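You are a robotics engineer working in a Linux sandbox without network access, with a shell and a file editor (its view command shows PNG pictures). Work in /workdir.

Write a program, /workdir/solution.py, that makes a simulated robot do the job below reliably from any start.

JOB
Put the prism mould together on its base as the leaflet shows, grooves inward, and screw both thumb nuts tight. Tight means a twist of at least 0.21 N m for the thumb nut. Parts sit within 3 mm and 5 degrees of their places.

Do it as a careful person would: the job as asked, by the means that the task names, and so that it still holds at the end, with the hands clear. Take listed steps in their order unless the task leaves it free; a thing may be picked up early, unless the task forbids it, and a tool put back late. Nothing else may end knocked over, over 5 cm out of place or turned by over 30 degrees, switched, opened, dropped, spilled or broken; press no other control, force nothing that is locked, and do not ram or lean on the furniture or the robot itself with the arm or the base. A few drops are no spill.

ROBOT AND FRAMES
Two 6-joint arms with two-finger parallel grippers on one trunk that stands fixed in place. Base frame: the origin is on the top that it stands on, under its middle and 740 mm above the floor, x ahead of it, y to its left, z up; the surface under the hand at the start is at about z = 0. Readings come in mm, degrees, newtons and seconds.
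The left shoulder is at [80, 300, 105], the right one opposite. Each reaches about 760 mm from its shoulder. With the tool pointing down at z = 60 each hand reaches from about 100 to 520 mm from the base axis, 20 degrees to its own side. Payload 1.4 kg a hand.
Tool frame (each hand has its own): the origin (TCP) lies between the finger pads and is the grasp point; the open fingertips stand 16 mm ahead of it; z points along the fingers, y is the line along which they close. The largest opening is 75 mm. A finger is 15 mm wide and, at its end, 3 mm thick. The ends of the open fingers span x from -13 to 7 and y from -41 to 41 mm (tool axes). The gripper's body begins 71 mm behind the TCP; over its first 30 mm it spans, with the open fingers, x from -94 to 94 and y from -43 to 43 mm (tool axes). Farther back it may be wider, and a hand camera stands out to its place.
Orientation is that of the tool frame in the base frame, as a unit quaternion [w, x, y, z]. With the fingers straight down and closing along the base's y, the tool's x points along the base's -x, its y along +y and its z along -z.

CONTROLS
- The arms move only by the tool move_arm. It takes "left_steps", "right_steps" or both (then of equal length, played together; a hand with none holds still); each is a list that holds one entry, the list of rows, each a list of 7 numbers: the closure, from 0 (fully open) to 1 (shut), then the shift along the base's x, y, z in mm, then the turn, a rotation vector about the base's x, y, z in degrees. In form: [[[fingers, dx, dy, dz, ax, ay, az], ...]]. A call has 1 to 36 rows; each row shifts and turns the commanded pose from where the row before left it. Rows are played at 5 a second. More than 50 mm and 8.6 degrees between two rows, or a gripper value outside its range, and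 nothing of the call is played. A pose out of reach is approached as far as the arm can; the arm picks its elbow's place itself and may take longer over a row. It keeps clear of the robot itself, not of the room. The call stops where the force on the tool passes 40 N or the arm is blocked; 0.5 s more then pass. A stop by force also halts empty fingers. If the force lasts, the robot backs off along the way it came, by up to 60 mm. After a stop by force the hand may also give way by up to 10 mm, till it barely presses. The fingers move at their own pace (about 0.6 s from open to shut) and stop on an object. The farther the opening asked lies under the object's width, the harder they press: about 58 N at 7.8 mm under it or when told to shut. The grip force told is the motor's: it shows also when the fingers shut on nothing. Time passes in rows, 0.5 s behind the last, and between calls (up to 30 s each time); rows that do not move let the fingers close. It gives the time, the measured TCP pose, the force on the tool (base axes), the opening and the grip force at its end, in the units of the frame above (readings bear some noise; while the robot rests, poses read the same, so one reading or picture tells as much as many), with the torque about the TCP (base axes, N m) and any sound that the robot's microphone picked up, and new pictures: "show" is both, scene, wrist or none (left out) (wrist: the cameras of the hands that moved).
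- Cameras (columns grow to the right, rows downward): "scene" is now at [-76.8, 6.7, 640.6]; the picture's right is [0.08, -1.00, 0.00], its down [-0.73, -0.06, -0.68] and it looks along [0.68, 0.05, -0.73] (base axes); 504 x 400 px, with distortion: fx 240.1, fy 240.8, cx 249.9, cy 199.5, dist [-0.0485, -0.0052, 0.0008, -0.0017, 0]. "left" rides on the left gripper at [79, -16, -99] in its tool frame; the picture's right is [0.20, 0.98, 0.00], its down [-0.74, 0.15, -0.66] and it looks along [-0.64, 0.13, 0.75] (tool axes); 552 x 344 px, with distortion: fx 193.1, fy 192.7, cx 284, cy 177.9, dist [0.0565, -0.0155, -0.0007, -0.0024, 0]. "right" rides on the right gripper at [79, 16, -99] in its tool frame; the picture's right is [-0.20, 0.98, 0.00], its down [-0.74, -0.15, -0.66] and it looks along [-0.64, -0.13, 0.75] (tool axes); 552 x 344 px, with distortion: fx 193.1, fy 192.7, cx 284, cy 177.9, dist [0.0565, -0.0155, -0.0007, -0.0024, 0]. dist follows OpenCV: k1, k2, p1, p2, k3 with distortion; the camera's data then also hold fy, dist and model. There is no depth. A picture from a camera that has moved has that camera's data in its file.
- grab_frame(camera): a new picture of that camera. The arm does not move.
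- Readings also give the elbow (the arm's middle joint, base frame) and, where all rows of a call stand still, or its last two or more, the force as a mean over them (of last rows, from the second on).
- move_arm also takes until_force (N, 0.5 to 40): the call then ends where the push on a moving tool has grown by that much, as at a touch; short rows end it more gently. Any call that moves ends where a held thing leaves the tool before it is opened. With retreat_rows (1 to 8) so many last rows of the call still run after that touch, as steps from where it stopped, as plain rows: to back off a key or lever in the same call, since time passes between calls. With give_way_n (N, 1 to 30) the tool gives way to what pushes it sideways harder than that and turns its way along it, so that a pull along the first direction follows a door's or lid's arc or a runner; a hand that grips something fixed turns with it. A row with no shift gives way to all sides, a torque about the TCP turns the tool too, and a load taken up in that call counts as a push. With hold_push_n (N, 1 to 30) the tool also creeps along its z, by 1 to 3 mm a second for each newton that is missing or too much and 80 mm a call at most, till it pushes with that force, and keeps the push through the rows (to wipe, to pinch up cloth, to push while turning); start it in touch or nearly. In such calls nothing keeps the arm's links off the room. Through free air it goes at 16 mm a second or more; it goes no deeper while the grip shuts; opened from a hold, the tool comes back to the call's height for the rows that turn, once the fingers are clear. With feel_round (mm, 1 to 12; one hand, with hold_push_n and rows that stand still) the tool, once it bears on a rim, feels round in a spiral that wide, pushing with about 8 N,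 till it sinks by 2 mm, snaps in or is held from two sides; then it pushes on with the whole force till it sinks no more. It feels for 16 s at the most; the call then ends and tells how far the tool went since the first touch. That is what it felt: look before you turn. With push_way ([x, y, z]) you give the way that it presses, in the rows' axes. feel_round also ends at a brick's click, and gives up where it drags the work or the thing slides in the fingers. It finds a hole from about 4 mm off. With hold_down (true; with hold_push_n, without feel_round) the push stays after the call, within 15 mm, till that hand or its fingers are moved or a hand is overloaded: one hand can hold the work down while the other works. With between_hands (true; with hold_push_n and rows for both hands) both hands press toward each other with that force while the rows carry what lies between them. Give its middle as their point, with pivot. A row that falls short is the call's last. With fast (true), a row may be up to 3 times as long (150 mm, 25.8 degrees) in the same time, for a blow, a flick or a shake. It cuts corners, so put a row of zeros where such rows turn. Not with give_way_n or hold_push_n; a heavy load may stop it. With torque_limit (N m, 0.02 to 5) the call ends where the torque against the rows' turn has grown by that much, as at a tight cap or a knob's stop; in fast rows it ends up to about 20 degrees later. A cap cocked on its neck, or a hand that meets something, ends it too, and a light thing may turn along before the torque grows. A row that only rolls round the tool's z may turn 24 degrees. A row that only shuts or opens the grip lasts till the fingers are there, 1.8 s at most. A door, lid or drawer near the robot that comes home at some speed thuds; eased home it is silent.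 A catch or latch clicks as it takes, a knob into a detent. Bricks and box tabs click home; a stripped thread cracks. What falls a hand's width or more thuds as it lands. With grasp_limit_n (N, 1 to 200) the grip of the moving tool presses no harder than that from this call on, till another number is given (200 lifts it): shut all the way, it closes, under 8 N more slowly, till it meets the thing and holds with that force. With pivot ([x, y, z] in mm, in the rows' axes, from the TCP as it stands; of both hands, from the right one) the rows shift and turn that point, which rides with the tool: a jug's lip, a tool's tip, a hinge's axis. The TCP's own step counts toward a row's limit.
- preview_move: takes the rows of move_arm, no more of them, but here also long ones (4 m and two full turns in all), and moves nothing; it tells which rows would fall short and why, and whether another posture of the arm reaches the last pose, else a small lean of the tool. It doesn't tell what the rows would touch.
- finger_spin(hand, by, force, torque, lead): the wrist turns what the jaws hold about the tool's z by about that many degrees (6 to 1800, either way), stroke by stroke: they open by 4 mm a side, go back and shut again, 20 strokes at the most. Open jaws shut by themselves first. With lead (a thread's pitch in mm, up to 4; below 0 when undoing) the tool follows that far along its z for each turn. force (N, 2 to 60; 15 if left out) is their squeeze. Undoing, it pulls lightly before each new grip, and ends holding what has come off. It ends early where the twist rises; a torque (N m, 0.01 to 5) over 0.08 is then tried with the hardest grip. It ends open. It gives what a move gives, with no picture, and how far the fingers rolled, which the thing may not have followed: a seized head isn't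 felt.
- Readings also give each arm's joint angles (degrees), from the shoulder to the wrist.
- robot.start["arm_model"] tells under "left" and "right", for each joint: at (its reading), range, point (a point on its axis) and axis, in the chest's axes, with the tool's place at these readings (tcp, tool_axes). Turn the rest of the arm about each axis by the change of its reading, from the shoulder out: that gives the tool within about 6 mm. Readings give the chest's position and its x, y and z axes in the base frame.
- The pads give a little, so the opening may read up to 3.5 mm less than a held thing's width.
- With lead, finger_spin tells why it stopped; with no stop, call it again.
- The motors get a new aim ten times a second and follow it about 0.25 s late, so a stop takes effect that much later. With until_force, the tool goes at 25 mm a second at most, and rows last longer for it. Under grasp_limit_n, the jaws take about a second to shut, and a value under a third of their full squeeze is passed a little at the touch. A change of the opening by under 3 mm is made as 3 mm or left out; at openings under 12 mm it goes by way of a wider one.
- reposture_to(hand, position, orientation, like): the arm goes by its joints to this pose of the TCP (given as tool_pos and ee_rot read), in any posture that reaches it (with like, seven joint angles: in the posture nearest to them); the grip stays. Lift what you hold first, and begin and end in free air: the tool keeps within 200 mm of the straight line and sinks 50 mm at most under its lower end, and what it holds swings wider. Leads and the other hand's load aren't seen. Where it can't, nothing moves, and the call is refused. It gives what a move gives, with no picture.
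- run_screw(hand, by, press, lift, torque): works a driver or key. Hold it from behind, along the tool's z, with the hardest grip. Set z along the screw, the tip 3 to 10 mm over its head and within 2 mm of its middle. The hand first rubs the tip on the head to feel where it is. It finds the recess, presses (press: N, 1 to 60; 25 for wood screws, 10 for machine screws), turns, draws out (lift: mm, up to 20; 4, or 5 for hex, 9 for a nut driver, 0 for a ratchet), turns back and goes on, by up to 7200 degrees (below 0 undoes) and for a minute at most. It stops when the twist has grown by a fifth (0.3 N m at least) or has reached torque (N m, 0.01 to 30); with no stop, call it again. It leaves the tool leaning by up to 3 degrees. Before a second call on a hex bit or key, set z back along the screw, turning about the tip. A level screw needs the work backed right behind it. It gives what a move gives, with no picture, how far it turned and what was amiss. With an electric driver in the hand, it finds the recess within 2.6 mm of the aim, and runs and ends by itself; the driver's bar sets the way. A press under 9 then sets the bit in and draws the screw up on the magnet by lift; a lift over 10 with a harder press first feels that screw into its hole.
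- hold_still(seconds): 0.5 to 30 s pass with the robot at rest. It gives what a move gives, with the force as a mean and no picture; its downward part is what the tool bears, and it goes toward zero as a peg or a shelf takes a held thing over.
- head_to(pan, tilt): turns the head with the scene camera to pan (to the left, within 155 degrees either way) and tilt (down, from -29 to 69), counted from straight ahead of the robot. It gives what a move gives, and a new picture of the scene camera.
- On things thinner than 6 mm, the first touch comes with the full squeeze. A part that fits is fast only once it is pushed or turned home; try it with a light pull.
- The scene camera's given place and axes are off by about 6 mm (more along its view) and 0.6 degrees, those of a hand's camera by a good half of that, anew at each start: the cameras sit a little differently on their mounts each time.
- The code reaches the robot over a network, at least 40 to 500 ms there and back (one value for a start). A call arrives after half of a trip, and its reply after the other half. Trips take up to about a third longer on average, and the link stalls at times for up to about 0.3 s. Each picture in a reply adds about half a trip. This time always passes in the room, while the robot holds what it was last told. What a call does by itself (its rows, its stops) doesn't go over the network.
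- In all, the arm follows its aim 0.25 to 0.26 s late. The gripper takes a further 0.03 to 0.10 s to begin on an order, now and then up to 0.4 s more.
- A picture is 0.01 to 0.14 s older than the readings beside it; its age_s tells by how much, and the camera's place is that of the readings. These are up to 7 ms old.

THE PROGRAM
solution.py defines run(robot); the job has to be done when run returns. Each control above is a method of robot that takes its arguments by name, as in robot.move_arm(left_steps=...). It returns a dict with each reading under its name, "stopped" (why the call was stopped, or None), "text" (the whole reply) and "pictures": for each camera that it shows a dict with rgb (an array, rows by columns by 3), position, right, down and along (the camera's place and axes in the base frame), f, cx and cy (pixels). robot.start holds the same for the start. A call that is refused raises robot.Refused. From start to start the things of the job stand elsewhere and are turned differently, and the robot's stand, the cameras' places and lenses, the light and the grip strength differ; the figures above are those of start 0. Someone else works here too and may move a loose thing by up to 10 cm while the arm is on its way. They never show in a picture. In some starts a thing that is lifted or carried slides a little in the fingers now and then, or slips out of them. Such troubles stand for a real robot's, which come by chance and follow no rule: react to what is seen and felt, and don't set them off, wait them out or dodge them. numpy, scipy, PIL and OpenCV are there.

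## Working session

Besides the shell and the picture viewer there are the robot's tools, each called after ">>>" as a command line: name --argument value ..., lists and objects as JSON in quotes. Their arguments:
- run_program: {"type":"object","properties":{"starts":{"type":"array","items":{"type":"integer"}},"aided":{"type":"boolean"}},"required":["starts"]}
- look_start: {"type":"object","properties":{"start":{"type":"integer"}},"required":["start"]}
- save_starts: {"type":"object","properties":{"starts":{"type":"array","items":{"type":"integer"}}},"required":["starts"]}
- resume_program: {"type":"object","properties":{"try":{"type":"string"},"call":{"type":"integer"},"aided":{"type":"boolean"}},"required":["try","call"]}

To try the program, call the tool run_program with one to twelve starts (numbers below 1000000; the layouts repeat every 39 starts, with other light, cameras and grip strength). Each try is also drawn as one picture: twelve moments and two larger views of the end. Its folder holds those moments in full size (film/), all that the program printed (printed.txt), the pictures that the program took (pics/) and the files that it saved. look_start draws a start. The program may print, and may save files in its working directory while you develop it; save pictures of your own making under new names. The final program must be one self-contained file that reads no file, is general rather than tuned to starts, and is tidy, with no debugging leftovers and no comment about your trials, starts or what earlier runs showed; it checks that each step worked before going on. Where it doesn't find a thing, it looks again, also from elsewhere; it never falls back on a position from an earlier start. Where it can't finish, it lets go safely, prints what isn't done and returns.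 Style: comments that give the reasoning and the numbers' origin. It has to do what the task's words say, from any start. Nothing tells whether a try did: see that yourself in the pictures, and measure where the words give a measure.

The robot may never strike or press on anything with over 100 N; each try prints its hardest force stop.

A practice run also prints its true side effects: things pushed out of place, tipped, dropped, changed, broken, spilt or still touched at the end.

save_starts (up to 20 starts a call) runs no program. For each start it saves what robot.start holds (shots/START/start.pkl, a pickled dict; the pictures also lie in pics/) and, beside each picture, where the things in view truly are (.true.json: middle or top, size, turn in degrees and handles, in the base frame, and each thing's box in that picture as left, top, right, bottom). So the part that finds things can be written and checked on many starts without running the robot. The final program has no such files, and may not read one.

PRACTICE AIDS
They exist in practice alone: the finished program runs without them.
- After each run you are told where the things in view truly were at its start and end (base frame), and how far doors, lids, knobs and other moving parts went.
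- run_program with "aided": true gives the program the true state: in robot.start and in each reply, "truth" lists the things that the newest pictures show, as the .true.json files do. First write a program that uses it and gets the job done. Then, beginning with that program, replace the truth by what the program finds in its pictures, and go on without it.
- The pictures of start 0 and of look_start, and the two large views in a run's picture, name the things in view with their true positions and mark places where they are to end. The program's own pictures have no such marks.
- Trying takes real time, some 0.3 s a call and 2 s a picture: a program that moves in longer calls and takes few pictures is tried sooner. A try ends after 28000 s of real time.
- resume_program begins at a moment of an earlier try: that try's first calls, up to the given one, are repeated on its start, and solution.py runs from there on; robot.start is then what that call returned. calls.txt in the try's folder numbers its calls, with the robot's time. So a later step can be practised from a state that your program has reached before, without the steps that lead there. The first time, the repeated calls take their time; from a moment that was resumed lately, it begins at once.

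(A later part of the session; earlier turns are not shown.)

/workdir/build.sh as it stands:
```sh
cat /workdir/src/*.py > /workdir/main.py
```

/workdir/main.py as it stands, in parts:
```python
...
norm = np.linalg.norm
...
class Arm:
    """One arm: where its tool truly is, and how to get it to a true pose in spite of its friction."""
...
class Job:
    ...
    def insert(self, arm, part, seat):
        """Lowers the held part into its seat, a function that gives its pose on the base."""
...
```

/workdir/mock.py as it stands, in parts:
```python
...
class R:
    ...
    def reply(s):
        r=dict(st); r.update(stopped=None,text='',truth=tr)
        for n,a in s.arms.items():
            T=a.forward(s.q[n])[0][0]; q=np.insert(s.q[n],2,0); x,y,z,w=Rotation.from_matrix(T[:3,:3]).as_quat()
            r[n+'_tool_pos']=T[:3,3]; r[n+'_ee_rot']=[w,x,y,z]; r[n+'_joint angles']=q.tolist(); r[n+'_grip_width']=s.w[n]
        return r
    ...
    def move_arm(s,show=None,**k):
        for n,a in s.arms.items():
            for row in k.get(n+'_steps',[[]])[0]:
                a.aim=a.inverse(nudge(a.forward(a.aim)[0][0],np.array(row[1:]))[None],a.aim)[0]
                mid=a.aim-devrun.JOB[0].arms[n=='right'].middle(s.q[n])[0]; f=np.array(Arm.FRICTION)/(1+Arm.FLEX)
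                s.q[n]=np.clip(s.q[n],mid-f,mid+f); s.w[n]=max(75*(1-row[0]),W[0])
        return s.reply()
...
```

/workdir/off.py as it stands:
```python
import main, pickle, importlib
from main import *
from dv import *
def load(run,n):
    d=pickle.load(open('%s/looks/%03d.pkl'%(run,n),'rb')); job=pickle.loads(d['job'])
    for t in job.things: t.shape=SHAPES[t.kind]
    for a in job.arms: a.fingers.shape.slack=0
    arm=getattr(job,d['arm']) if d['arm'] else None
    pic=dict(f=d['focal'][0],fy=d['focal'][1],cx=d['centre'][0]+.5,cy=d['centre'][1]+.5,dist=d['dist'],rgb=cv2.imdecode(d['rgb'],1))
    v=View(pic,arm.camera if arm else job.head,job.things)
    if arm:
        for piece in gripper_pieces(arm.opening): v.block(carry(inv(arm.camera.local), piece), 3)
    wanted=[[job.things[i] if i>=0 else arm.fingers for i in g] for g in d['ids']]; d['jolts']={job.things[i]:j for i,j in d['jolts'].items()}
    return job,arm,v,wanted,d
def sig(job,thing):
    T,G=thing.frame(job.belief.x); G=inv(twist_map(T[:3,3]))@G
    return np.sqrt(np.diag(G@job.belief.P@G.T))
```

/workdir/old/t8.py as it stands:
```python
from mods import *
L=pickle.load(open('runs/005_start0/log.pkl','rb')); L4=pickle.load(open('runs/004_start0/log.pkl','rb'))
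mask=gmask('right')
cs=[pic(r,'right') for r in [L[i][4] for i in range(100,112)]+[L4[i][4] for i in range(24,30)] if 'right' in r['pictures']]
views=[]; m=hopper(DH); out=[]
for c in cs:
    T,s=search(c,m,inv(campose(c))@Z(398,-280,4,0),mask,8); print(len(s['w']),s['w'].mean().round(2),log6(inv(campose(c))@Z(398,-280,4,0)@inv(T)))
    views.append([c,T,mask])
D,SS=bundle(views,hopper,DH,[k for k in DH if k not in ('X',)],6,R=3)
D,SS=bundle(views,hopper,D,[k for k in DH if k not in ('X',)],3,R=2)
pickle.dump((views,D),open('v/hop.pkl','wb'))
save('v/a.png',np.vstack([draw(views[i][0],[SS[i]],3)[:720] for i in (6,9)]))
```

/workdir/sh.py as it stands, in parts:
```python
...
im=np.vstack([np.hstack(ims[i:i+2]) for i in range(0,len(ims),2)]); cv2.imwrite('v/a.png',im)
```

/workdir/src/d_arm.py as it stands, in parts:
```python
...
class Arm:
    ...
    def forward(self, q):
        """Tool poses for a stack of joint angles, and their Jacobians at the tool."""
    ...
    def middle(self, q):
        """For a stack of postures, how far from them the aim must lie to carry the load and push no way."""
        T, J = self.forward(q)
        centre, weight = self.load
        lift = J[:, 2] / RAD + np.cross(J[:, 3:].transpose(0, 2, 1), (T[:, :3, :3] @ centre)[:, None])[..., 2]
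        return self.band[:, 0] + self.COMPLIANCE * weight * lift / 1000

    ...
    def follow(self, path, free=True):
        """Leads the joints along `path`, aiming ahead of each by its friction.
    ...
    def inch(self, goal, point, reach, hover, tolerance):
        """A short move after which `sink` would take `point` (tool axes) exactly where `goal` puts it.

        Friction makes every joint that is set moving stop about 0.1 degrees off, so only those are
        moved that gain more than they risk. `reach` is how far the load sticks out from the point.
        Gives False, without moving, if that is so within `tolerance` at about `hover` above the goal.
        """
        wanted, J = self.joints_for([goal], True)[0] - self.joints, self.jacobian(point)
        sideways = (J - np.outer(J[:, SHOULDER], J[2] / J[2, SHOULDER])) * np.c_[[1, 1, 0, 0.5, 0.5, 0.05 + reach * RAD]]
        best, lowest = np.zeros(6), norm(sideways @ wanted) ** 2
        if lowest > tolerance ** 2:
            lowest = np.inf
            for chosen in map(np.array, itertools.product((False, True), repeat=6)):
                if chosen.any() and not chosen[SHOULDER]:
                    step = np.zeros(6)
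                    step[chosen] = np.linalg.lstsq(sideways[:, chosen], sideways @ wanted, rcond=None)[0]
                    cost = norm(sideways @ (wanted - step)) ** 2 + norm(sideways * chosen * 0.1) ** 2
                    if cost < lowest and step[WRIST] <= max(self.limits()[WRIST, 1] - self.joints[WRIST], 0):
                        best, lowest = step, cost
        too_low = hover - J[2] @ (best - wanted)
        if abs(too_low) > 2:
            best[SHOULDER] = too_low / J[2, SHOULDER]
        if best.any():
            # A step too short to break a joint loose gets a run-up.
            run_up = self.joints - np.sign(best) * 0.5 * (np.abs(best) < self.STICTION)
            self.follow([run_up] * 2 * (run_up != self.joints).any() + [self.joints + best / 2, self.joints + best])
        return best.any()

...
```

```bash
cd /workdir; python - <<'E'
p='src/d_arm.py'; s=open(p).read()
s=s.replace("""            self.follow([run_up] * 2 * (run_up != self.joints).any() + [self.joints + best / 2, self.joints + best])
        return best.any()""","""            self.follow([run_up] * (2 if (run_up != self.joints).any() else 0) + [self.joints + best / 2, self.joints + best])
        return bool(best.any())""")
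open(p,'w').write(s)
E
sh build.sh; timeout 500 python mock.py | grep -v TEXT | tail -40
```

```text
     inch [11.34 28.05  4.95 -0.09 -0.21  5.21] step [5.48 0.   0.   0.   0.   0.  ] short [ 5.54 -0.   -0.   -0.   -0.   -0.  ]
     inch [11.43 28.31  4.95 -0.09 -0.21  5.26] step [5.54 0.   0.   0.   0.   0.  ] short [5.59 0.   0.   0.   0.   0.  ]
     inch [11.51 28.55  4.95 -0.09 -0.21  5.3 ] step [5.59 0.   0.   0.   0.   0.  ] short [ 5.64 -0.   -0.   -0.   -0.   -0.  ]
     inch [11.6  28.78  4.95 -0.09 -0.21  5.35] step [5.63 0.   0.   0.   0.   0.  ] short [5.68 0.   0.   0.   0.   0.  ]
     inch [11.67 29.01  4.95 -0.09 -0.21  5.39] step [5.68 0.   0.   0.   0.   0.  ] short [ 5.73 -0.   -0.   -0.   -0.   -0.  ]
     inch [11.75 29.23  4.95 -0.09 -0.21  5.44] step [5.72 0.   0.   0.   0.   0.  ] short [5.77 0.   0.   0.   0.   0.  ]
  align [11.98 29.88  4.95 -0.09 -0.21  5.56] short [5.77 0.   0.   0.   0.   0.  ]
     inch [11.84 29.48  4.95 -0.09 -0.21  5.48] step [5.89 0.   0.   0.   0.   0.  ] short [ 5.81 -0.   -0.   -0.    0.   -0.  ]
     inch [11.91 29.69  4.95 -0.09 -0.21  5.53] step [5.81 0.   0.   0.   0.   0.  ] short [5.86 0.   0.   0.   0.   0.  ]
     inch [12.   29.93  4.95 -0.09 -0.21  5.57] step [5.85 0.   0.   0.   0.   0.  ] short [ 5.91  0.    0.   -0.    0.   -0.  ]
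     inch [12.08 30.16  4.95 -0.09 -0.21  5.62] step [5.9 0.  0.  0.  0.  0. ] short [5.95 0.   0.   0.   0.   0.  ]
     inch [12.16 30.39  4.95 -0.09 -0.21  5.66] step [5.95 0.   0.   0.   0.   0.  ] short [ 6.  0.  0.  0.  0. -0.]
     inch [12.23 30.62  4.95 -0.09 -0.21  5.7 ] step [5.99 0.   0.   0.   0.   0.  ] short [6.04 0.   0.   0.   0.   0.  ]
     inch [12.31 30.84  4.95 -0.09 -0.21  5.75] step [6.03 0.   0.   0.   0.   0.  ] short [ 6.08  0.    0.    0.    0.   -0.  ]
     inch [12.39 31.06  4.95 -0.09 -0.21  5.79] step [6.08 0.   0.   0.   0.   0.  ] short [6.13 0.   0.   0.   0.   0.  ]
     inch [12.46 31.28  4.95 -0.09 -0.21  5.83] step [6.12 0.   0.   0.   0.   0.  ] short [ 6.17  0.    0.    0.    0.   -0.  ]
     inch [12.54 31.5   4.95 -0.09 -0.21  5.88] step [6.16 0.   0.   0.   0.   0.  ] short [6.21 0.   0.   0.   0.   0.  ]
  touch [21.69 64.39 -4.28  0.52  1.49 12.12]
  entered [-14.27 -14.27] [11.19 17.61 29.73 -0.32 -0.52  3.7 ] [-0.5, 0.1, 0.0]
  down [-4.69 -4.69] [11.31 17.86 -4.69 -0.37 -0.63  3.77] [-0.5, 0.1, 0.0]
Traceback (most recent call last):
  File "/workdir/devrun.py", line 59, in go
    JOB[0]=job; (body or Job.assemble)(job)
                ~~~~~~~~~~~~~~~~~~~~~~^^^^^
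  File "/workdir/main.py", line 1177, in assemble
    self.do(step)
    ~~~~~~~^^^^^^
  File "/workdir/devrun.py", line 46, in do
    _do(self,step)
    ~~~^^^^^^^^^^^
  File "/workdir/main.py", line 1164, in do
    self.insert(plan.arm, part, lambda: self.seat(step) @ upright(yaw=plan.seat_turn))
    ~~~~~~~~~~~^^^^^^^^^^^^^^^^^^^^^^^^^^^^^^^^^^^^^^^^^^^^^^^^^^^^^^^^^^^^^^^^^^^^^^^
  File "/workdir/main.py", line 1105, in insert
    self.see(arm, {self.base: PUSHED, part: SHIFTED})
    ~~~~~~~~^^^^^^^^^^^^^^^^^^^^^^^^^^^^^^^^^^^^^^^^^
  File "/workdir/main.py", line 948, in see
    raise Trouble(f'the {thing.kind} is not where it was expected')
main.Trouble: the base is not where it was expected
real s 7.352280139923096 cpu 9.780143268
```

```bash
cd /workdir; timeout 500 python mock.py | grep -v TEXT | head -60
```

```text
CALL 8 t 0.0
STEP ('plate', 1)
choose left plate 0 0.801438523297919 0.2643399234823909
choose right plate 11 1094.5872332449994 1.8426159234371116
  grasp miss [-0.09 -0.23  0.1  -0.04  0.01 -0.05]
  closed 12 0.0
  held [-0.24 -0.   -0.1  -0.   -0.04  0.  ] [-0.5, 0.1, 0.0]
  align [ 1.48  0.44  6.15  0.   -0.19  0.12] short [ 0.13 -0.09 -0.02  0.28 -0.08  0.01]
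     inch [ 2.49 -1.19  5.96 -0.41 -0.39 -0.05] step [ 0.    0.    0.   -0.14 -0.33 -0.12] short [-0.03  0.    0.    0.22 -0.06  0.01]
     inch [ 1.17 -0.44  5.09 -0.29 -0.14 -0.03] step [0.   0.   0.24 0.   0.   0.  ] short [ 0.02 -0.   -0.02 -0.02  0.   -0.  ]
  touch [-1.01  0.6  -4.4   0.49  1.41 -0.03]
  entered [-14.03 -14.36] [ 1.81  1.55 -4.2   0.08 -0.1   0.26] [-0.5, 0.1, 0.0]
  down [-4.71 -4.73] [ 1.2   1.9  -4.72  0.14 -0.01  0.26] [-0.5, 0.1, 0.0]
  placed [0. 0. 0. 0. 0. 0.] 0.0
   truth [('base', 336.0, 44.0, 0.0, -1.0), ('plate', 240.0, 330.0, 4.0, -90.0), ('plate', 238.0, -280.0, 4.0, -90.0)]
CALL 31 t 0.0
STEP ('plate', -1)
choose left plate 14 1094.5976237028606 4.053201771282474
choose right plate 12 0.6499845336463329 0.3774364241914202
  grasp miss [-0.01  0.01  0.1  -0.03 -0.02  0.04]
  closed 12 0.0
  held [ 0.01  0.   -0.1   0.    0.03 -0.  ] [-0.4, 0.2, 0.4]
  align [ 1.09  0.16  5.87 -0.06 -0.2   0.01] short [-0.   -0.12 -0.02  0.26 -0.17  0.01]
     inch [ 1.3   0.43  6.23  0.01 -0.23  0.01] step [ 0.    0.   -0.1   0.   -0.15  0.  ] short [ 0.    0.   -0.02 -0.02 -0.12  0.  ]
     inch [ 1.15  0.65  6.27  0.07 -0.19  0.01] step [ 0.    0.    0.    0.   -0.12  0.  ] short [-0.   -0.    0.    0.   -0.05 -0.  ]
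  touch [-0.73 -0.76 -4.55 -0.96  1.16  0.01]
  entered [-14.72 -14.4 ] [ 0.82  0.1  -4.56 -0.09 -0.09  0.01] [-0.4, 0.2, 0.4]
  down [-5.33 -5.13] [ 0.54 -0.12 -5.23 -0.12 -0.06  0.01] [-0.4, 0.2, 0.4]
  placed [0. 0. 0. 0. 0. 0.] 0.0
   truth [('base', 336.0, 44.0, 0.0, -1.0), ('plate', 240.0, 330.0, 4.0, -90.0), ('plate', 238.0, -280.0, 4.0, -90.0)]
CALL 55 t 0.0
STEP ('wall', 75.0)
choose left wall 0 0.8410926798377948 0.5310816274362536
choose right wall 3 1093.1082531022232 0.46062522587761867
  grasp miss [ 0.14 -0.81  0.15  0.02 -0.05 -0.15]
  closed 10 0.0
  held [ 0.59 -0.   -0.17  0.   -0.07  0.  ] [-0.5, 0.1, 0.0]
  align [0.9  1.05 5.9  0.06 0.07 0.17] short [ 0.18 -0.14 -0.02  0.07 -0.   -0.  ]
     inch [ 0.31 -0.9   6.53 -0.39  0.22 -0.06] step [ 0.    0.   -0.17  0.   -0.4  -0.15] short [-0.05  0.01 -0.02 -0.01  0.06  0.  ]
     inch [ 0.73 -0.33  6.55 -0.27  0.12 -0.03] step [0.   0.   0.   0.   0.16 0.  ] short [ 0.02 -0.    0.    0.    0.   -0.  ]
  touch [-0.36  0.4  -4.57  0.64  1.32 -0.03]
  entered [-14.56 -14.39] [ 1.66  2.5  25.52  0.06  0.18  0.35] [-0.5, 0.1, 0.0]
  down [-4.59 -4.57] [ 1.6   2.55 -4.58  0.01  0.11  0.35] [-0.5, 0.1, 0.0]
  placed [0. 0. 0. 0. 0. 0.] 0.0
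   truth [('base', 336.0, 44.0, 0.0, -1.0), ('wall', 290.0, 326.0, 4.0, -90.0), ('wall', 340.0, 334.0, 4.0, -90.0), ('wall', 390.0, 326.0, 4.0, -90.0), ('wall', 440.0, 334.0, 4.0, -90.0)]
CALL 80 t 0.0
STEP ('wall', 25.0)
choose left wall 0 0.8193415110857158 0.4880351713236085
choose right wall 2 1093.1110617954598 0.4091220650831173
  grasp miss [-0.01 -0.53 -0.13  0.52  0.05 -0.13]
  closed 10 0.0
  held [ 0.2  -0.   -0.08 -0.   -0.52  0.  ] [-0.5, 0.1, 0.0]
  align [2.32 2.4  6.09 0.02 0.06 0.49] short [ 0.4  -0.11 -0.02  0.09  0.02 -0.  ]
     inch [ 1.91  1.    6.48 -0.84  0.63  0.31] step [ 0.    0.   -0.13  0.   -0.97 -0.44] short [ 0.32  0.01 -0.02 -0.01  0.07  0.  ]
     inch [ 2.59  1.9   6.59 -0.13  0.04  0.4 ] step [0.74 0.   0.   0.   0.91 0.34] short [ 0.44 -0.    0.    0.   -0.03  0.  ]
     inch [ 2.27  1.4   6.48 -0.86  0.64  0.36] step [ 0.    0.    0.    0.   -0.91 -0.37] short [ 0.39  0.   -0.   -0.    0.06  0.  ]
     inch [ 2.68  2.02  6.58 -0.14  0.05  0.43] step [0.83 0.   0.   0.   0.94 0.38] short [ 0.47  0.    0.    0.   -0.01  0.  ]
     inch [ 2.58  1.76  6.47 -0.9   0.67  0.43] step [ 0.    0.    0.    0.   -0.95 -0.39] short [ 0.45 -0.   -0.   -0.    0.05  0.01]
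     inch [ 2.77  2.13  6.58 -0.15  0.05  0.45] step [0.92 0.   0.   0.   0.99 0.4 ] short [ 0.49  0.    0.    0.   -0.    0.  ]
     inch [ 2.87  2.1   6.47 -0.93  0.7   0.49] step [ 0.    0.    0.    0.   -0.99 -0.41] short [ 0.51 -0.   -0.   -0.    0.04  0.01]
```

```bash
cd /workdir; python - <<'E'
p='mock.py'; s=open(p).read()
s=s.replace("T=a.forward(s.q[n])[0][0]; q=np.insert(s.q[n],2,0)","rd=(s.q[n]+Arm.FLEX*a.aim)/(1+Arm.FLEX); T=a.forward(rd)[0][0]; q=np.insert(rd,2,0)")
s=s.replace("mid=a.aim-devrun.JOB[0].arms[n=='right'].middle(s.q[n])[0]; f=np.array(Arm.FRICTION)/(1+Arm.FLEX)","A=devrun.JOB[0].arms[n=='right']; mid=a.aim-A.middle(s.q[n])[0]+A.band[:,0]; f=np.array(Arm.FRICTION)")
open(p,'w').write(s)
E
timeout 500 python mock.py | grep -v TEXT | tail -60
```

```text
  entered [-13.03 -12.93] [ 0.08  0.12 39.02  0.02 -0.02  0.01] [-0.4, 0.2, 0.4]
  down [-4.   -4.05] [-0.06 -0.06 -4.02 -0.01  0.01  0.01] [-0.4, 0.2, 0.4]
  placed [0. 0. 0. 0. 0. 0.] 0.0
   truth [('base', 336.0, 44.0, 0.0, -1.0), ('hopper', 398.0, -280.0, 4.0, 0.0)]
CALL 173 t 0.0
STEP ('collar', -1)
choose left collar 2 0.03998122252033876 1.780277183468477
choose right collar 0 0.009690587759629806 1.967287441043019
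  grasp miss [ 0.01 -0.   -0.   -0.   -0.   -0.  ]
  closed 22 0.0
  held [-0.01 -0.    0.    0.   -0.    0.  ] [-0.4, 0.2, 0.4]
  align [-0.01 -0.    6.95 -0.01  0.01 -0.01] short [ 0. -0.  0. -0.  0.  0.]
     inch [ 0.07 -0.02  6.96  0.55 -0.49 -4.38] step [ 0.    0.    0.   -0.75  0.    4.37] short [ 0.  0. -0. -0. -0.  0.]
  touch [ 0.03 -0.05 -4.   -0.86  0.76 -4.38]
  entered [-13. -13.] [ 0.    0.01 31.    0.   -0.   -0.  ] [-0.4, 0.2, 0.4]
  down [-4. -4.] [-0.01  0.   -4.    0.    0.   -0.  ] [-0.4, 0.2, 0.4]
  placed [0. 0. 0. 0. 0. 0.] 0.0
   truth [('base', 336.0, 44.0, 0.0, -1.0), ('collar', 283.0, -180.0, 4.0, -90.0), ('collar', 283.0, -245.0, 4.0, -90.0)]
CALL 195 t 0.0
STEP ('collar', 1)
choose left collar 0 1093.0404365075296 1.229724826763278
choose right collar 0 0.02952846433630664 1093.025050363225
choose right collar 0 0.02952846433630664 0.004359297368141269
  grasp miss [ 0. -0. -0. -0. -0. -0.]
  closed 22 0.0
  held [-0. -0.  0.  0. -0.  0.] [-0.4, 0.2, 0.4]
  set down [-0.  0. -3.  0.  0. -0.]
choose left collar 0 0.019400126444684772 1.229724826763278
  grasp miss [-0.   -0.01 -0.   -0.    0.    0.  ]
  closed 22 0.0
  held [-0.01 -0.    0.    0.   -0.   -0.  ] [-0.5, 0.1, 0.0]
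  align [-0.    0.    6.93  0.01  0.01 -0.  ] short [ 0.  0.  0. -0.  0.  0.]
     inch [ 0.04 -0.01  5.   -0.39 -0.92 -0.  ] step [ 0.   -1.06  1.66 -1.61  0.    0.  ] short [-0.   -0.    0.    0.01 -0.   -0.  ]
  touch [-0.03  0.02 -4.    0.31  0.72 -0.  ]
  entered [-13. -13.] [-0.  0. 31.  0.  0. -0.] [-0.5, 0.1, 0.0]
  down [-4. -4.] [-0.02  0.01 -4.    0.    0.   -0.  ] [-0.5, 0.1, 0.0]
  placed [0. 0. 0. 0. 0. 0.] 0.0
   truth [('base', 336.0, 44.0, 0.0, -1.0), ('collar', 283.0, -180.0, 4.0, -90.0), ('collar', 283.0, -245.0, 4.0, -90.0)]
CALL 234 t 0.0
STEP ('nut', -1)
choose left nut 0 1093.0163099062906 105.80785906020542
choose right nut 0 0.03184779395580657 1.05087695223386
  grasp miss [-0. -0. -0. -0.  0.  0.]
  closed 27.5 0.0
  held [-0. -0.  0.  0.  0. -0.] [-0.4, 0.2, 0.4]
Traceback (most recent call last):
  File "/workdir/devrun.py", line 59, in go
    JOB[0]=job; (body or Job.assemble)(job)
                ~~~~~~~~~~~~~~~~~~~~~~^^^^^
  File "/workdir/main.py", line 1177, in assemble
    self.do(step)
    ~~~~~~~^^^^^^
  File "/workdir/devrun.py", line 46, in do
    _do(self,step)
    ~~~^^^^^^^^^^^
  File "/workdir/main.py", line 1162, in do
    self.screw_on(plan.arm, part, lambda: self.seat(step) @ upright(yaw=plan.seat_turn))
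    ^^^^^^^^^^^^^
AttributeError: 'Job' object has no attribute 'screw_on'
real s 7.463167190551758 cpu 9.810942238
```

```bash
cd /workdir; python - <<'E'
p='src/d_arm.py'; s=open(p).read()
s=s.replace("cost = norm(sideways @ (wanted - step)) ** 2 + norm(sideways * chosen * 0.1) ** 2","cost = norm(sideways @ (wanted - step)) ** 2 + norm(sideways * chosen * np.hypot(0.1, 0.04 * step)) ** 2")
open(p,'w').write(s)
E
sh build.sh
```

```text
(no output)
```

>>> run_program --starts '[0]' --aided true

```text
start 0: the program ran to its end; ended at 626 s after 304 calls; force stops 0; side effects: mould nut is still touched; picture: runs/010_start0/film.png
truly, at the start (base frame, mm): prism mould base middle [336.0, 44.0, 51.0], turned -91.0 degrees; mould wall middle [290.0, 326.0, 24.0], turned -90.0 degrees; mould wall middle [340.0, 334.0, 24.0], turned -90.0 degrees; mould wall middle [390.0, 326.0, 24.0], turned -90.0 degrees; mould wall middle [440.0, 334.0, 24.0], turned -90.0 degrees; grooved end plate middle [240.0, 330.0, 24.0], turned 0.0 degrees; grooved end plate middle [238.0, -280.0, 24.0], turned 0.0 degrees; filling hopper middle [398.0, -280.0, 18.0], turned -90.0 degrees; spacer collar middle [283.0, -180.0, 16.0], turned -90.0 degrees; spacer collar middle [283.0, -245.0, 16.0], turned -90.0 degrees; thumb nut middle [283.0, -315.0, 12.0], turned -90.0 degrees; thumb nut middle [283.0, -380.0, 12.0], turned -90.0 degrees; wall tray middle [345.0, 330.0, 6.0], turned -90.0 degrees; hopper tray middle [345.0, -280.0, 6.0], turned -90.0 degrees; prism mould leaflet middle [606.0, 36.0, 133.0], turned -90.0 degrees
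truly, at the end (base frame, mm): prism mould base middle [336.0, 44.0, 51.0], turned -91.0 degrees; mould wall middle [361.0, 43.0, 30.0], turned 89.0 degrees; mould wall middle [311.0, 45.0, 30.0], turned 89.0 degrees; mould wall middle [411.0, 43.0, 30.0], turned 89.0 degrees; mould wall middle [261.0, 47.0, 30.0], turned 89.0 degrees; grooved end plate middle [338.0, 130.0, 30.0], turned 89.0 degrees; grooved end plate middle [334.0, -42.0, 30.0], turned -91.0 degrees; filling hopper middle [336.0, 45.0, 64.0], turned -91.0 degrees; spacer collar middle [333.0, -74.0, 70.0], turned -180.0 degrees; spacer collar middle [338.0, 162.0, 70.0], turned 40.0 degrees; thumb nut middle [283.0, -316.0, 37.0], turned -90.0 degrees; thumb nut middle [283.0, -380.0, 12.0], turned -90.0 degrees; hopper tray middle [345.0, -280.0, 6.0], turned -90.0 degrees; wall tray middle [345.0, 330.0, 6.0], turned -90.0 degrees
truly, parts that move: chest of test sheets this monday drawer slides from 0 (shut) to 260 (open) mm: 0 at the start, 0 to 0 on the way, 0 at the end
   0.   -0.44  0.    0.43] short [ 0.08 -0.02  0.1  -0.09 -0.01  0.15]
     inch [-0.03 -0.19  6.08 -0.06 -0.15  1.01] step [0.   0.   0.   0.   0.   0.72] short [-0.06  0.01  0.    0.01 -0.    0.12]
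     inch [ 0.13 -0.09  6.16 -0.12 -0.15  1.05] step [ 0.    0.    0.    0.    0.   -0.25] short [ 0.07  0.01  0.02  0.01  0.06 -0.22]
     inch [ 0.19  0.17  6.28 -0.13 -0.17  0.86] step [ 0.    0.    0.    0.    0.   -0.02] short [ 0.02  0.04 -0.02  0.01 -0.    0.19]
     inch [-0.17 -0.35  6.26 -0.08 -0.17  0.94] step [0.   0.   0.   0.   0.   0.33] short [-0.13  0.   -0.01 -0.02 -0.04  0.12]
  touch [-0.66  0.03 -4.74  0.85  1.8   0.94]
    [78 c289 t595 l] [-0.2  0.2  0.2 -0.   0.   0. ] | b137:0.83 p79:0.74 p100:0.63 w87:0.76 w101:0.84 w86:0.83 h684:0.88 c39:0.86 C25:0.88
  entered [-12.81 -12.81] [-0.09  0.53 31.19 -0.02 -0.2   0.  ] [2.7, -1.6, 0.8]
  down [-0.11 -0.11] [-1.43 -0.34 -0.11 -0.28  0.11  0.07] [1.7, -0.1, 8.6]
    [79 c294 t604 l] [ 0.2 -0.1 -0.1  0.  -0.1  0. ] | b169:0.85 p101:0.77 p105:0.65 w85:0.82 w101:0.85 w90:0.82 h657:0.88 c45:0.84 c51:0.90
  placed [-0.32  0.04  0.   -0.   -0.01 -0.  ] 0.8964365077197652
   truth [('base', 336.0, 44.0, 0.0, -1.0), ('collar', 333.0, -74.0, 58.0, -180.0), ('collar', 338.0, 162.0, 58.0, 40.0)]
CALL 294 t 603.8
STEP ('nut', -1)
choose left nut 0 1093.0342719918963 39.60068573451165
choose right nut 0 0.03552331790154668 1.4576548686761184
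    [80 c297 t615 r] [ 0.5  0.6  0.3  0.4 -0.2  0. ] | n57:0.74 n58:0.75 F102:0.88
    [81 c299 t618 r] [ 0.   0.3  0.1  0.1 -0.   0. ] | n64:0.72 n67:0.72
    [82 c301 t621 r] [-0.1  0.1  0.   0.1  0.  -0. ] | n71:0.73 n72:0.81
  grasp miss [-0.4   0.44  0.03 -0.06  0.01 -0.07]
  closed 26.8 58.3
      jolt nut [-5.89 -0.71  5.75 -0.37 -5.64 -0.05] 13.3 19.3
    [83 c304 t626 r] [-0.1 -0.1  0.  -0.   0.   0. ] | N42:0.83 n66:0.78
  held [-5.37 -0.71  5.69 -0.38 -5.61 -0.04] [1.1, 0.3, -1.1]
Traceback (most recent call last):
  File "/workdir/devrun.py", line 59, in go
    JOB[0]=job; (body or Job.assemble)(job)
                ~~~~~~~~~~~~~~~~~~~~~~^^^^^
  File "/workdir/main.py", line 1177, in assemble
    self.do(step)
    ~~~~~~~^^^^^^
  File "/workdir/devrun.py", line 46, in do
    _do(self,step)
    ~~~^^^^^^^^^^^
  File "/workdir/main.py", line 1162, in do
    self.screw_on(plan.arm, part, lambda: self.seat(step) @ upright(yaw=plan.seat_turn))
    ^^^^^^^^^^^^^
AttributeError: 'Job' object has no attribute 'screw_on'
real s 951.2220113277435 cpu 82.780979973
```

```bash
cd /workdir; grep -v "TEXT" runs/010_start0/printed.txt | grep -v "inch" | cut -c1-200 | grep -v "^    \[" | head -150; grep -c inch runs/010_start0/printed.txt
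```

```text
CALL 8 t 24.3
STEP ('plate', 1)
choose left plate 0 0.8368644505998972 0.2406053009354856
choose right plate 11 1094.5845361834513 1.842533740207089
  grasp miss [ 0.1  -0.52  1.55  0.06 -0.46  0.04]
  closed 11.7 58.0
  held [-0.41  0.1  -1.59 -0.18  0.1  -0.1 ] [-0.3, 0.0, -7.1]
  align [ 0.03 -2.64  1.72 -0.32  0.88  0.1 ] short [ 0.13 -1.35  0.46  0.09  0.71 -0.15]
  touch [ 0.78 -1.21  2.93 -0.05  0.27 -0.06]
  entered [-8.77 -9.89] [ 0.03  0.34  0.67  0.04 -0.34  0.02] [0.7, -2.6, -0.8]
  down [ 0.68 -0.06] [ 0.13  0.77  0.31 -0.11 -0.22  0.17] [-0.1, -0.8, -0.8]
  placed [-0.26  0.27  0.   -0.01 -0.01 -0.09] 0.8425338363214266
   truth [('base', 336.0, 44.0, 0.0, -1.0), ('plate', 338.0, 130.0, 10.0, -1.0), ('plate', 238.0, -280.0, 4.0, -90.0)]
CALL 34 t 74.5
STEP ('plate', -1)
choose left plate 12 1094.615679785934 0.44066860391886903
choose right plate 12 0.6727123804603197 0.37586802676065006
  grasp miss [-0.04  0.1   1.92  0.2  -0.48 -0.22]
  closed 11.7 57.9
  held [-0.37 -0.15 -1.77 -0.26 -0.29 -0.19] [0.1, -0.2, -6.8]
  align [ 0.63 -0.77 -2.46 -0.58  0.59  0.2 ] short [-0.04 -1.4  -0.07  0.45 -0.22  0.1 ]
  align [ 1.67  0.25  2.76  0.04 -0.04 -0.08] short [ 0.18 -0.3  -0.02 -0.02  0.23 -0.  ]
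  touch [ 1.11  1.26  3.96  0.24 -0.19  0.05]
  entered [-10.98  -9.28] [ 0.88 -0.48 -0.13  0.12 -0.52  0.01] [2.5, 2.1, -1.8]
  down [-0.82  0.81] [ 0.63 -0.51 -0.    0.08 -0.5   0.01] [-0.5, -1.0, -5.9]
  placed [ 0.3  -0.05  0.    0.   -0.01  0.08] 0.8760424162226211
   truth [('base', 336.0, 44.0, 0.0, -1.0), ('plate', 338.0, 130.0, 10.0, -1.0), ('plate', 334.0, -42.0, 10.0, -1.0)]
CALL 68 t 143.0
STEP ('wall', 75.0)
choose left wall 0 0.8120500304512636 0.5451336424687095
choose right wall 3 1093.1107792013768 0.46029251782851405
  grasp miss [-0.57 -0.3  -1.45 -0.17  0.44  0.06]
  closed 9.9 57.6
  held [ 0.71  0.01  1.3  -0.06  0.18 -0.05] [0.2, -0.2, -4.7]
      jolt wall [ 2.1  -0.04 -0.49  0.03  1.52 -0.18] 40.3 46.1
      jolt wall [-0.12 -0.01  3.09  0.02  0.44  0.09] 39.7 45.2
  align [ 0.26 -0.68  1.19  0.81  0.09 -0.26] short [-0.24 -0.41  0.03  0.14 -0.14  0.07]
  touch [-0.24  0.   -2.84  0.65 -0.23 -0.11]
  entered [-15.08 -14.43] [ 0.18 -0.09 25.24  0.23  0.01 -0.1 ] [4.4, -3.3, -4.6]
  down [4.85 3.4 ] [-0.25  1.3   4.13 -0.49  0.41  0.41] [1.1, 1.3, 3.4]
  down [3.53 2.57] [-0.62  2.04  3.05 -0.32  0.45  0.49] [1.2, 1.5, 6.2]
  down [3.55 2.65] [-0.88  1.66  3.1  -0.32 -0.33  0.25] [0.4, 1.6, 9.6]
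  placed [ 0.15  0.45 -0.   -0.01  0.    0.06] 0.8809633615878472
   truth [('base', 336.0, 44.0, 0.0, -1.0), ('wall', 290.0, 326.0, 4.0, -90.0), ('wall', 340.0, 334.0, 4.0, -90.0), ('wall', 411.0, 43.0, 10.0, 89.0), ('wall', 440.0, 334.0, 4.0, -90.0)]
CALL 99 t 205.7
STEP ('wall', 25.0)
choose left wall 0 0.7734211467868962 0.5039876317486786
choose right wall 2 1093.1127892200032 0.4076414386677822
  grasp miss [ 0.5  -0.58  0.2   0.21 -0.62 -0.31]
  closed 9.9 58.3
  held [ 0.4   0.02 -0.21  0.15 -0.14  0.04] [-0.8, -0.7, -5.1]
  align [ 1.32  0.52  3.1   0.31  0.36 -0.08] short [ 0.19 -0.71  0.15  0.12  0.02  0.24]
  touch [-0.45 -0.13  0.79  0.15  0.61 -0.07]
  entered [-15.09 -14.11] [ 0.21  0.32 25.4   0.34  0.3   0.33] [4.4, -3.6, -4.2]
  down [ 1.68 -0.09] [-0.1  -1.23  0.8  -0.62 -0.38 -0.05] [0.0, -0.2, -3.8]
  placed [ 0.23  0.07  0.    0.    0.01 -0.08] 0.8420151904641845
   truth [('base', 336.0, 44.0, 0.0, -1.0), ('wall', 361.0, 43.0, 10.0, 89.0), ('wall', 340.0, 334.0, 4.0, -90.0), ('wall', 411.0, 43.0, 10.0, 89.0), ('wall', 440.0, 334.0, 4.0, -90.0)]
CALL 130 t 269.4
STEP ('wall', -25.0)
choose left wall 0 0.7788110523379923 0.4496433927173088
choose right wall 0 1093.0942620088715 0.34838687277436475
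      jolt wall [-0.05 -0.56 -0.    0.    0.   -0.26] 58.5 67.4
  grasp miss [ 0.95  0.    0.29 -0.02 -0.23 -0.3 ]
  closed 9.9 58.2
  held [ 0.03  0.03 -0.1   0.06  0.    0.08] [-0.4, -0.1, -5.4]
  align [-0.09 -0.4   6.86 -0.06 -0.01 -0.12] short [ 0.01 -0.01 -0.05  0.09  0.04  0.07]
  touch [-0.26 -0.14 -2.49  0.64  0.57 -0.03]
  entered [-16.71 -15.27] [ 0.36  0.55 24.01  0.51  0.38 -0.2 ] [1.9, -2.9, -5.3]
  down [0.21 0.47] [-1.6  -0.36  0.34  0.1   0.44 -0.08] [1.6, 1.2, 2.0]
  placed [-0.13  0.55 -0.   -0.01  0.   -0.02] 0.819706950059474
   truth [('base', 336.0, 44.0, 0.0, -1.0), ('wall', 361.0, 43.0, 10.0, 89.0), ('wall', 311.0, 45.0, 10.0, 89.0), ('wall', 411.0, 43.0, 10.0, 89.0), ('wall', 440.0, 334.0, 4.0, -90.0)]
CALL 161 t 332.2
STEP ('wall', -75.0)
choose left wall 0 0.8098312988579265 0.3833329251195682
choose right wall 0 1093.108521524898 0.2922587406868298
      jolt wall [-0.09  1.13 -0.    0.    0.   -0.27] 56.9 70.8
  grasp miss [ 0.78 -0.01 -1.39 -0.23 -0.06  0.08]
  closed 9.9 58.4
  held [ 0.07 -0.07  1.62 -0.24  0.21 -0.04] [0.6, 0.7, -5.0]
  align [ 0.27 -0.72  6.54  0.32  0.1   0.01] short [-0.04 -0.4   0.36 -0.13 -0.02 -0.08]
  touch [-0.76  0.12 -4.32  1.85  1.16 -0.24]
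      jolt wall [ 0.04 -0.02  1.42  0.01  1.58  0.05] 36.9 41.6
  entered [-17.96 -13.22] [-0.61  0.31 24.41  1.64  0.2   0.04] [2.0, -2.3, -4.1]
  down [2.5  3.23] [-1.33  1.24  2.86  0.26  0.49 -0.01] [0.1, -1.5, 8.0]
  down [2.57 3.5 ] [-1.87  1.15  3.03  0.32 -0.05 -0.17] [0.6, 0.1, 10.9]
  down [3.05 3.2 ] [-2.    1.56  3.13  0.05 -0.06 -0.09] [-1.4, -2.1, 15.9]
  placed [-0.13  0.53 -0.   -0.01  0.   -0.01] 0.8464565835588013
   truth [('base', 336.0, 44.0, 0.0, -1.0), ('wall', 361.0, 43.0, 10.0, 89.0), ('wall', 311.0, 45.0, 10.0, 89.0), ('wall', 411.0, 43.0, 10.0, 89.0), ('wall', 261.0, 47.0, 10.0, 89.0)]
CALL 194 t 397.7
STEP ('hopper', 0)
choose left hopper 0 1093.2869978662447 2.355613062968069
choose right hopper 0 0.9302193337830051 2.166381632328919
  grasp miss [-0.97 -0.26 -0.18 -0.03  0.35 -0.15]
  closed 4.7 58.2
  held [ 0.37  0.07  0.13 -0.05  0.02 -0.14] [0.5, 0.5, -5.1]
  align [ 0.47  1.1   2.96 -0.23  0.41  0.15] short [ 0.06 -0.76  0.29 -0.08  0.27  0.22]
  touch [-0.4   0.58 -3.61 -0.86  1.22  0.02]
  entered [-13.07 -13.38] [ 0.45  0.11 38.78  0.07 -0.19 -0.01] [4.9, 4.1, -2.6]
  down [1.27 0.2 ] [-0.96  0.69  0.73  0.26  0.01 -0.01] [0.4, 1.2, 2.8]
  placed [-0.63  0.01 -0.    0.13 -0.04  0.22] 0.8807965145902418
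   truth [('base', 336.0, 44.0, 0.0, -1.0), ('hopper', 336.0, 45.0, 50.0, -1.0)]
CALL 223 t 463.0
STEP ('collar', -1)
choose left collar 2 0.04041440138770033 1.5579196041135757
choose right collar 0 0.014432978724855147 1.82771776719974
  grasp miss [ 0.64  0.73  0.57  0.1  -0.18 -0.14]
  closed 20.0 57.3
  held [-1.03  0.05 -0.45  0.09 -0.14  0.01] [0.5, -0.5, -0.3]
  align [ 1.74  0.62  7.97  0.3  -0.38 -0.22] short [-0.01  0.13  0.03  0.35 -0.02 -0.18]
  touch [-0.11  0.06  0.32  0.09  1.05  2.45]
  entered [-11.89 -11.89] [ 0.65  0.04 32.11  0.4  -0.4  -0.06] [2.0, 1.6, 0.8]
  down [0.9 0.9] [-1.97  0.42  0.9   0.08  0.32 -0.16] [1.3, 0.0, 8.5]
  placed [-0.33 -1.01  0.    0.01 -0.   -0.  ] 0.8467140473534249
   truth [('base', 336.0, 44.0, 0.0, -1.0), ('collar', 333.0, -74.0, 58.0, -180.0), ('collar', 283.0, -245.0, 4.0, -90.0)]
CALL 248 t 511.7
STEP ('collar', 1)
choose left collar 0 1093.0228991803917 1.1015513173779767
choose right collar 0 0.025216353959248917 1093.0185522568775
choose right collar 0 0.025216353959248917 0.005488537765616688
  grasp miss [-0.59 -0.64 -0.6  -0.22 -0.   -0.08]
  closed 20.5 57.8
  held [0.64 0.02 0.64 0.09 0.06 0.  ] [0.4, 0.5, 0.1]
  set down [-0.68  0.34  4.55  0.16 -0.17  0.14]
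choose left collar 0 0.030018817814916332 1.107653337978618
  grasp miss [ 0.42 -0.52  0.81 -0.46 -0.4  -0.09]
  closed 20.3 57.9
  held [-0.65  0.06 -1.28  0.01 -0.51  0.  ] [-0.3, -1.2, -0.2]
  align [-1.69  1.19  6.03  0.12  0.26  0.11] short [ 0.07 -0.04 -0.4  -0.07  0.15  0.03]
  touch [-0.66  0.03 -4.74  0.85  1.8   0.94]
  entered [-12.81 -12.81] [-0.09  0.53 31.19 -0.02 -0.2   0.  ] [2.7, -1.6, 0.8]
  down [-0.11 -0.11] [-1.43 -0.34 -0.11 -0.28  0.11  0.07] [1.7, -0.1, 8.6]
  placed [-0.32  0.04  0.   -0.   -0.01 -0.  ] 0.8964365077197652
   truth [('base', 336.0, 44.0, 0.0, -1.0), ('collar', 333.0, -74.0, 58.0, -180.0), ('collar', 338.0, 162.0, 58.0, 40.0)]
CALL 294 t 603.8
STEP ('nut', -1)
choose left nut 0 1093.0342719918963 39.60068573451165
choose right nut 0 0.03552331790154668 1.4576548686761184
  grasp miss [-0.4   0.44  0.03 -0.06  0.01 -0.07]
  closed 26.8 58.3
      jolt nut [-5.89 -0.71  5.75 -0.37 -5.64 -0.05] 13.3 19.3
  held [-5.37 -0.71  5.69 -0.38 -5.61 -0.04] [1.1, 0.3, -1.1]
Traceback (most recent call last):
  File "/workdir/devrun.py", line 59, in go
    JOB[0]=job; (body or Job.assemble)(job)
                ~~~~~~~~~~~~~~~~~~~~~~^^^^^
  File "/workdir/main.py", line 1177, in assemble
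    self.do(step)
    ~~~~~~~^^^^^^
  File "/workdir/devrun.py", line 46, in do
    _do(self,step)
62
```

View /workdir/runs/010_start0/film.png

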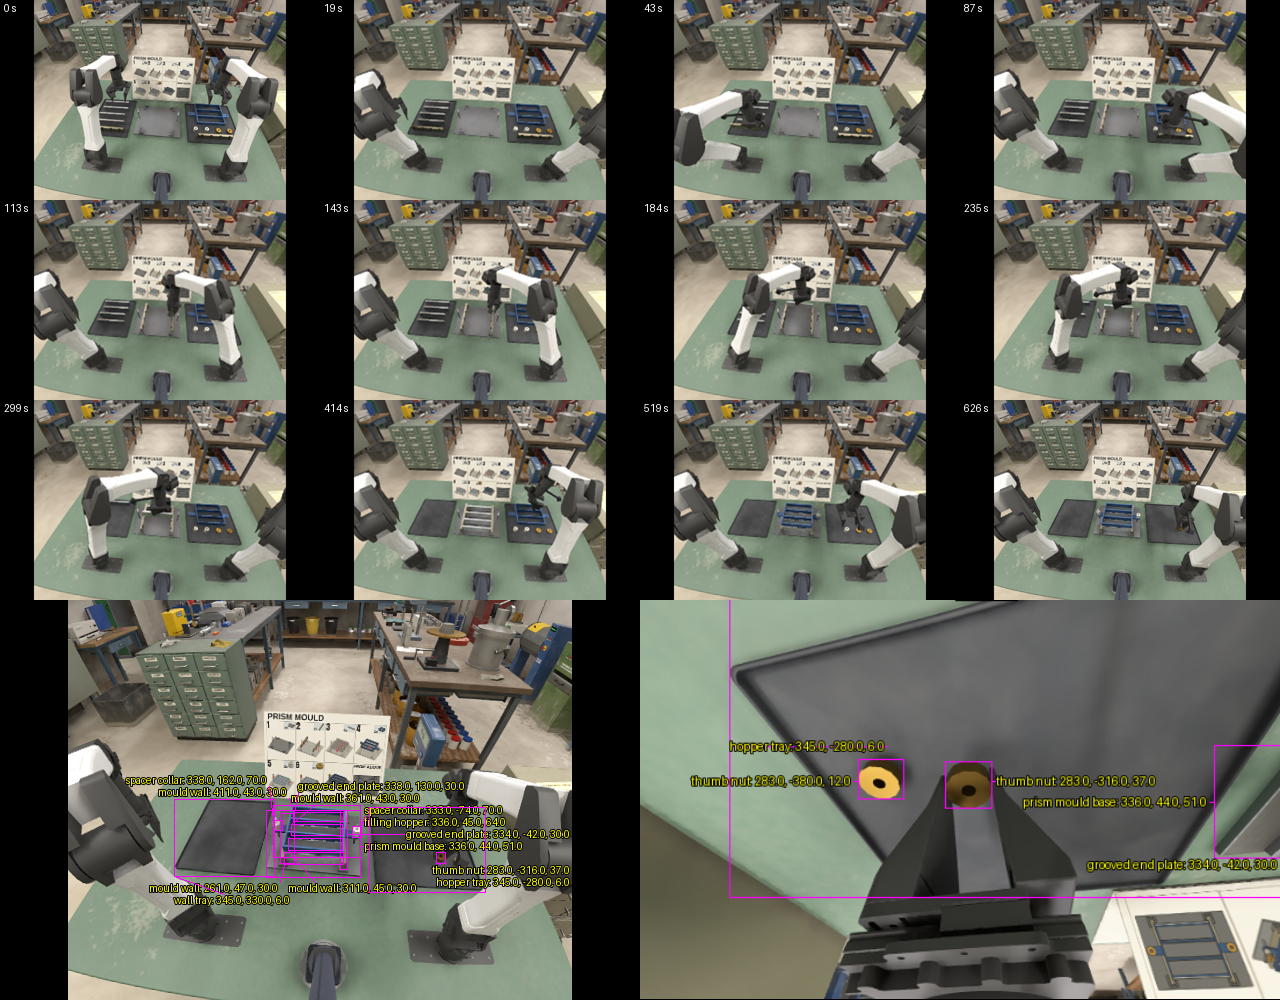

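```bash
cd /workdir; cat z.py sh.py t8.py; ls runs/010_start0/pics | tail -8; python - <<'E'
import cv2,numpy as np,pickle
ims=[]
for n in (81,82,83):
    d=pickle.load(open('runs/010_start0/looks/%03d.pkl'%n,'rb')); im=cv2.imdecode(d['rgb'],1)[...,::-1]
    a=cv2.resize(im[110:230,180:330],None,fx=4,fy=4,interpolation=cv2.INTER_CUBIC)
    j=cv2.imread('runs/010_start0/looks/%03d.jpg'%n)[220:460,360:660]; j=cv2.resize(j,None,fx=2,fy=2)
    ims.append(np.vstack([a,j]))
cv2.imwrite('v/a.png',np.hstack(ims))
E
```

```text
import sys,pickle,cv2,numpy as np
run=sys.argv[1]; ims=[]
for a in sys.argv[2:]:
    n,x,y=map(int,a.split(','))
    im=cv2.imdecode(pickle.load(open('%s/looks/%03d.pkl'%(run,n),'rb'))['rgb'],1)[...,::-1]
    x=min(max(x,60),im.shape[1]-60); y=min(max(y,60),im.shape[0]-60)
    ims.append(cv2.resize(im[y-60:y+60,x-60:x+60],None,fx=5,fy=5,interpolation=cv2.INTER_CUBIC))
while len(ims)%3: ims.append(ims[0]*0)
cv2.imwrite('v/a.png',np.vstack([np.hstack(ims[i:i+3]) for i in range(0,len(ims),3)]))
import sys,cv2,numpy as np
d=sys.argv[1]; ims=[cv2.imread(f'{d}/looks/{int(i):03d}.jpg') for i in sys.argv[2:]]
ims=[cv2.resize(i,(1104,688)) for i in ims]
while len(ims)%2: ims.append(np.zeros_like(ims[0]))
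im=np.vstack([np.hstack(ims[i:i+2]) for i in range(0,len(ims),2)]); cv2.imwrite('v/a.png',im)
from off import *
import sys
np.set_printoptions(precision=2,suppress=True,linewidth=220,formatter={'float':lambda v:'%5.2f'%v})
run=sys.argv[1]
log=pickle.load(open(run+'/log.pkl','rb'))
job,arm,v,wanted,d=load(run,int(sys.argv[2]))
aim=arm.aim; T=arm.forward(aim)[0][0]; rd=arm.reading; print(arm.band.T, arm.joints)
for i in range(d['call'],d['call']+int(sys.argv[3])):
    k,kw,r=log[i]
    rows=kw[arm.name+'_steps'][0]
    for row in rows: T=nudge(T,np.array(row[1:]))
    a=arm.inverse(T[None],aim)[0]; q=arm.read_joints(r)
    dj=(q+Arm.FLEX*(q-a))-(rd+Arm.FLEX*(rd-aim))
    print(i+1,len(rows),'daim',a-aim,'djoint',dj,'lag',q-a)
    aim,rd=a,q
343_right.json
343_right.png
345_right.json
345_right.png
347_right.json
347_right.png
350_right.json
350_right.png
```

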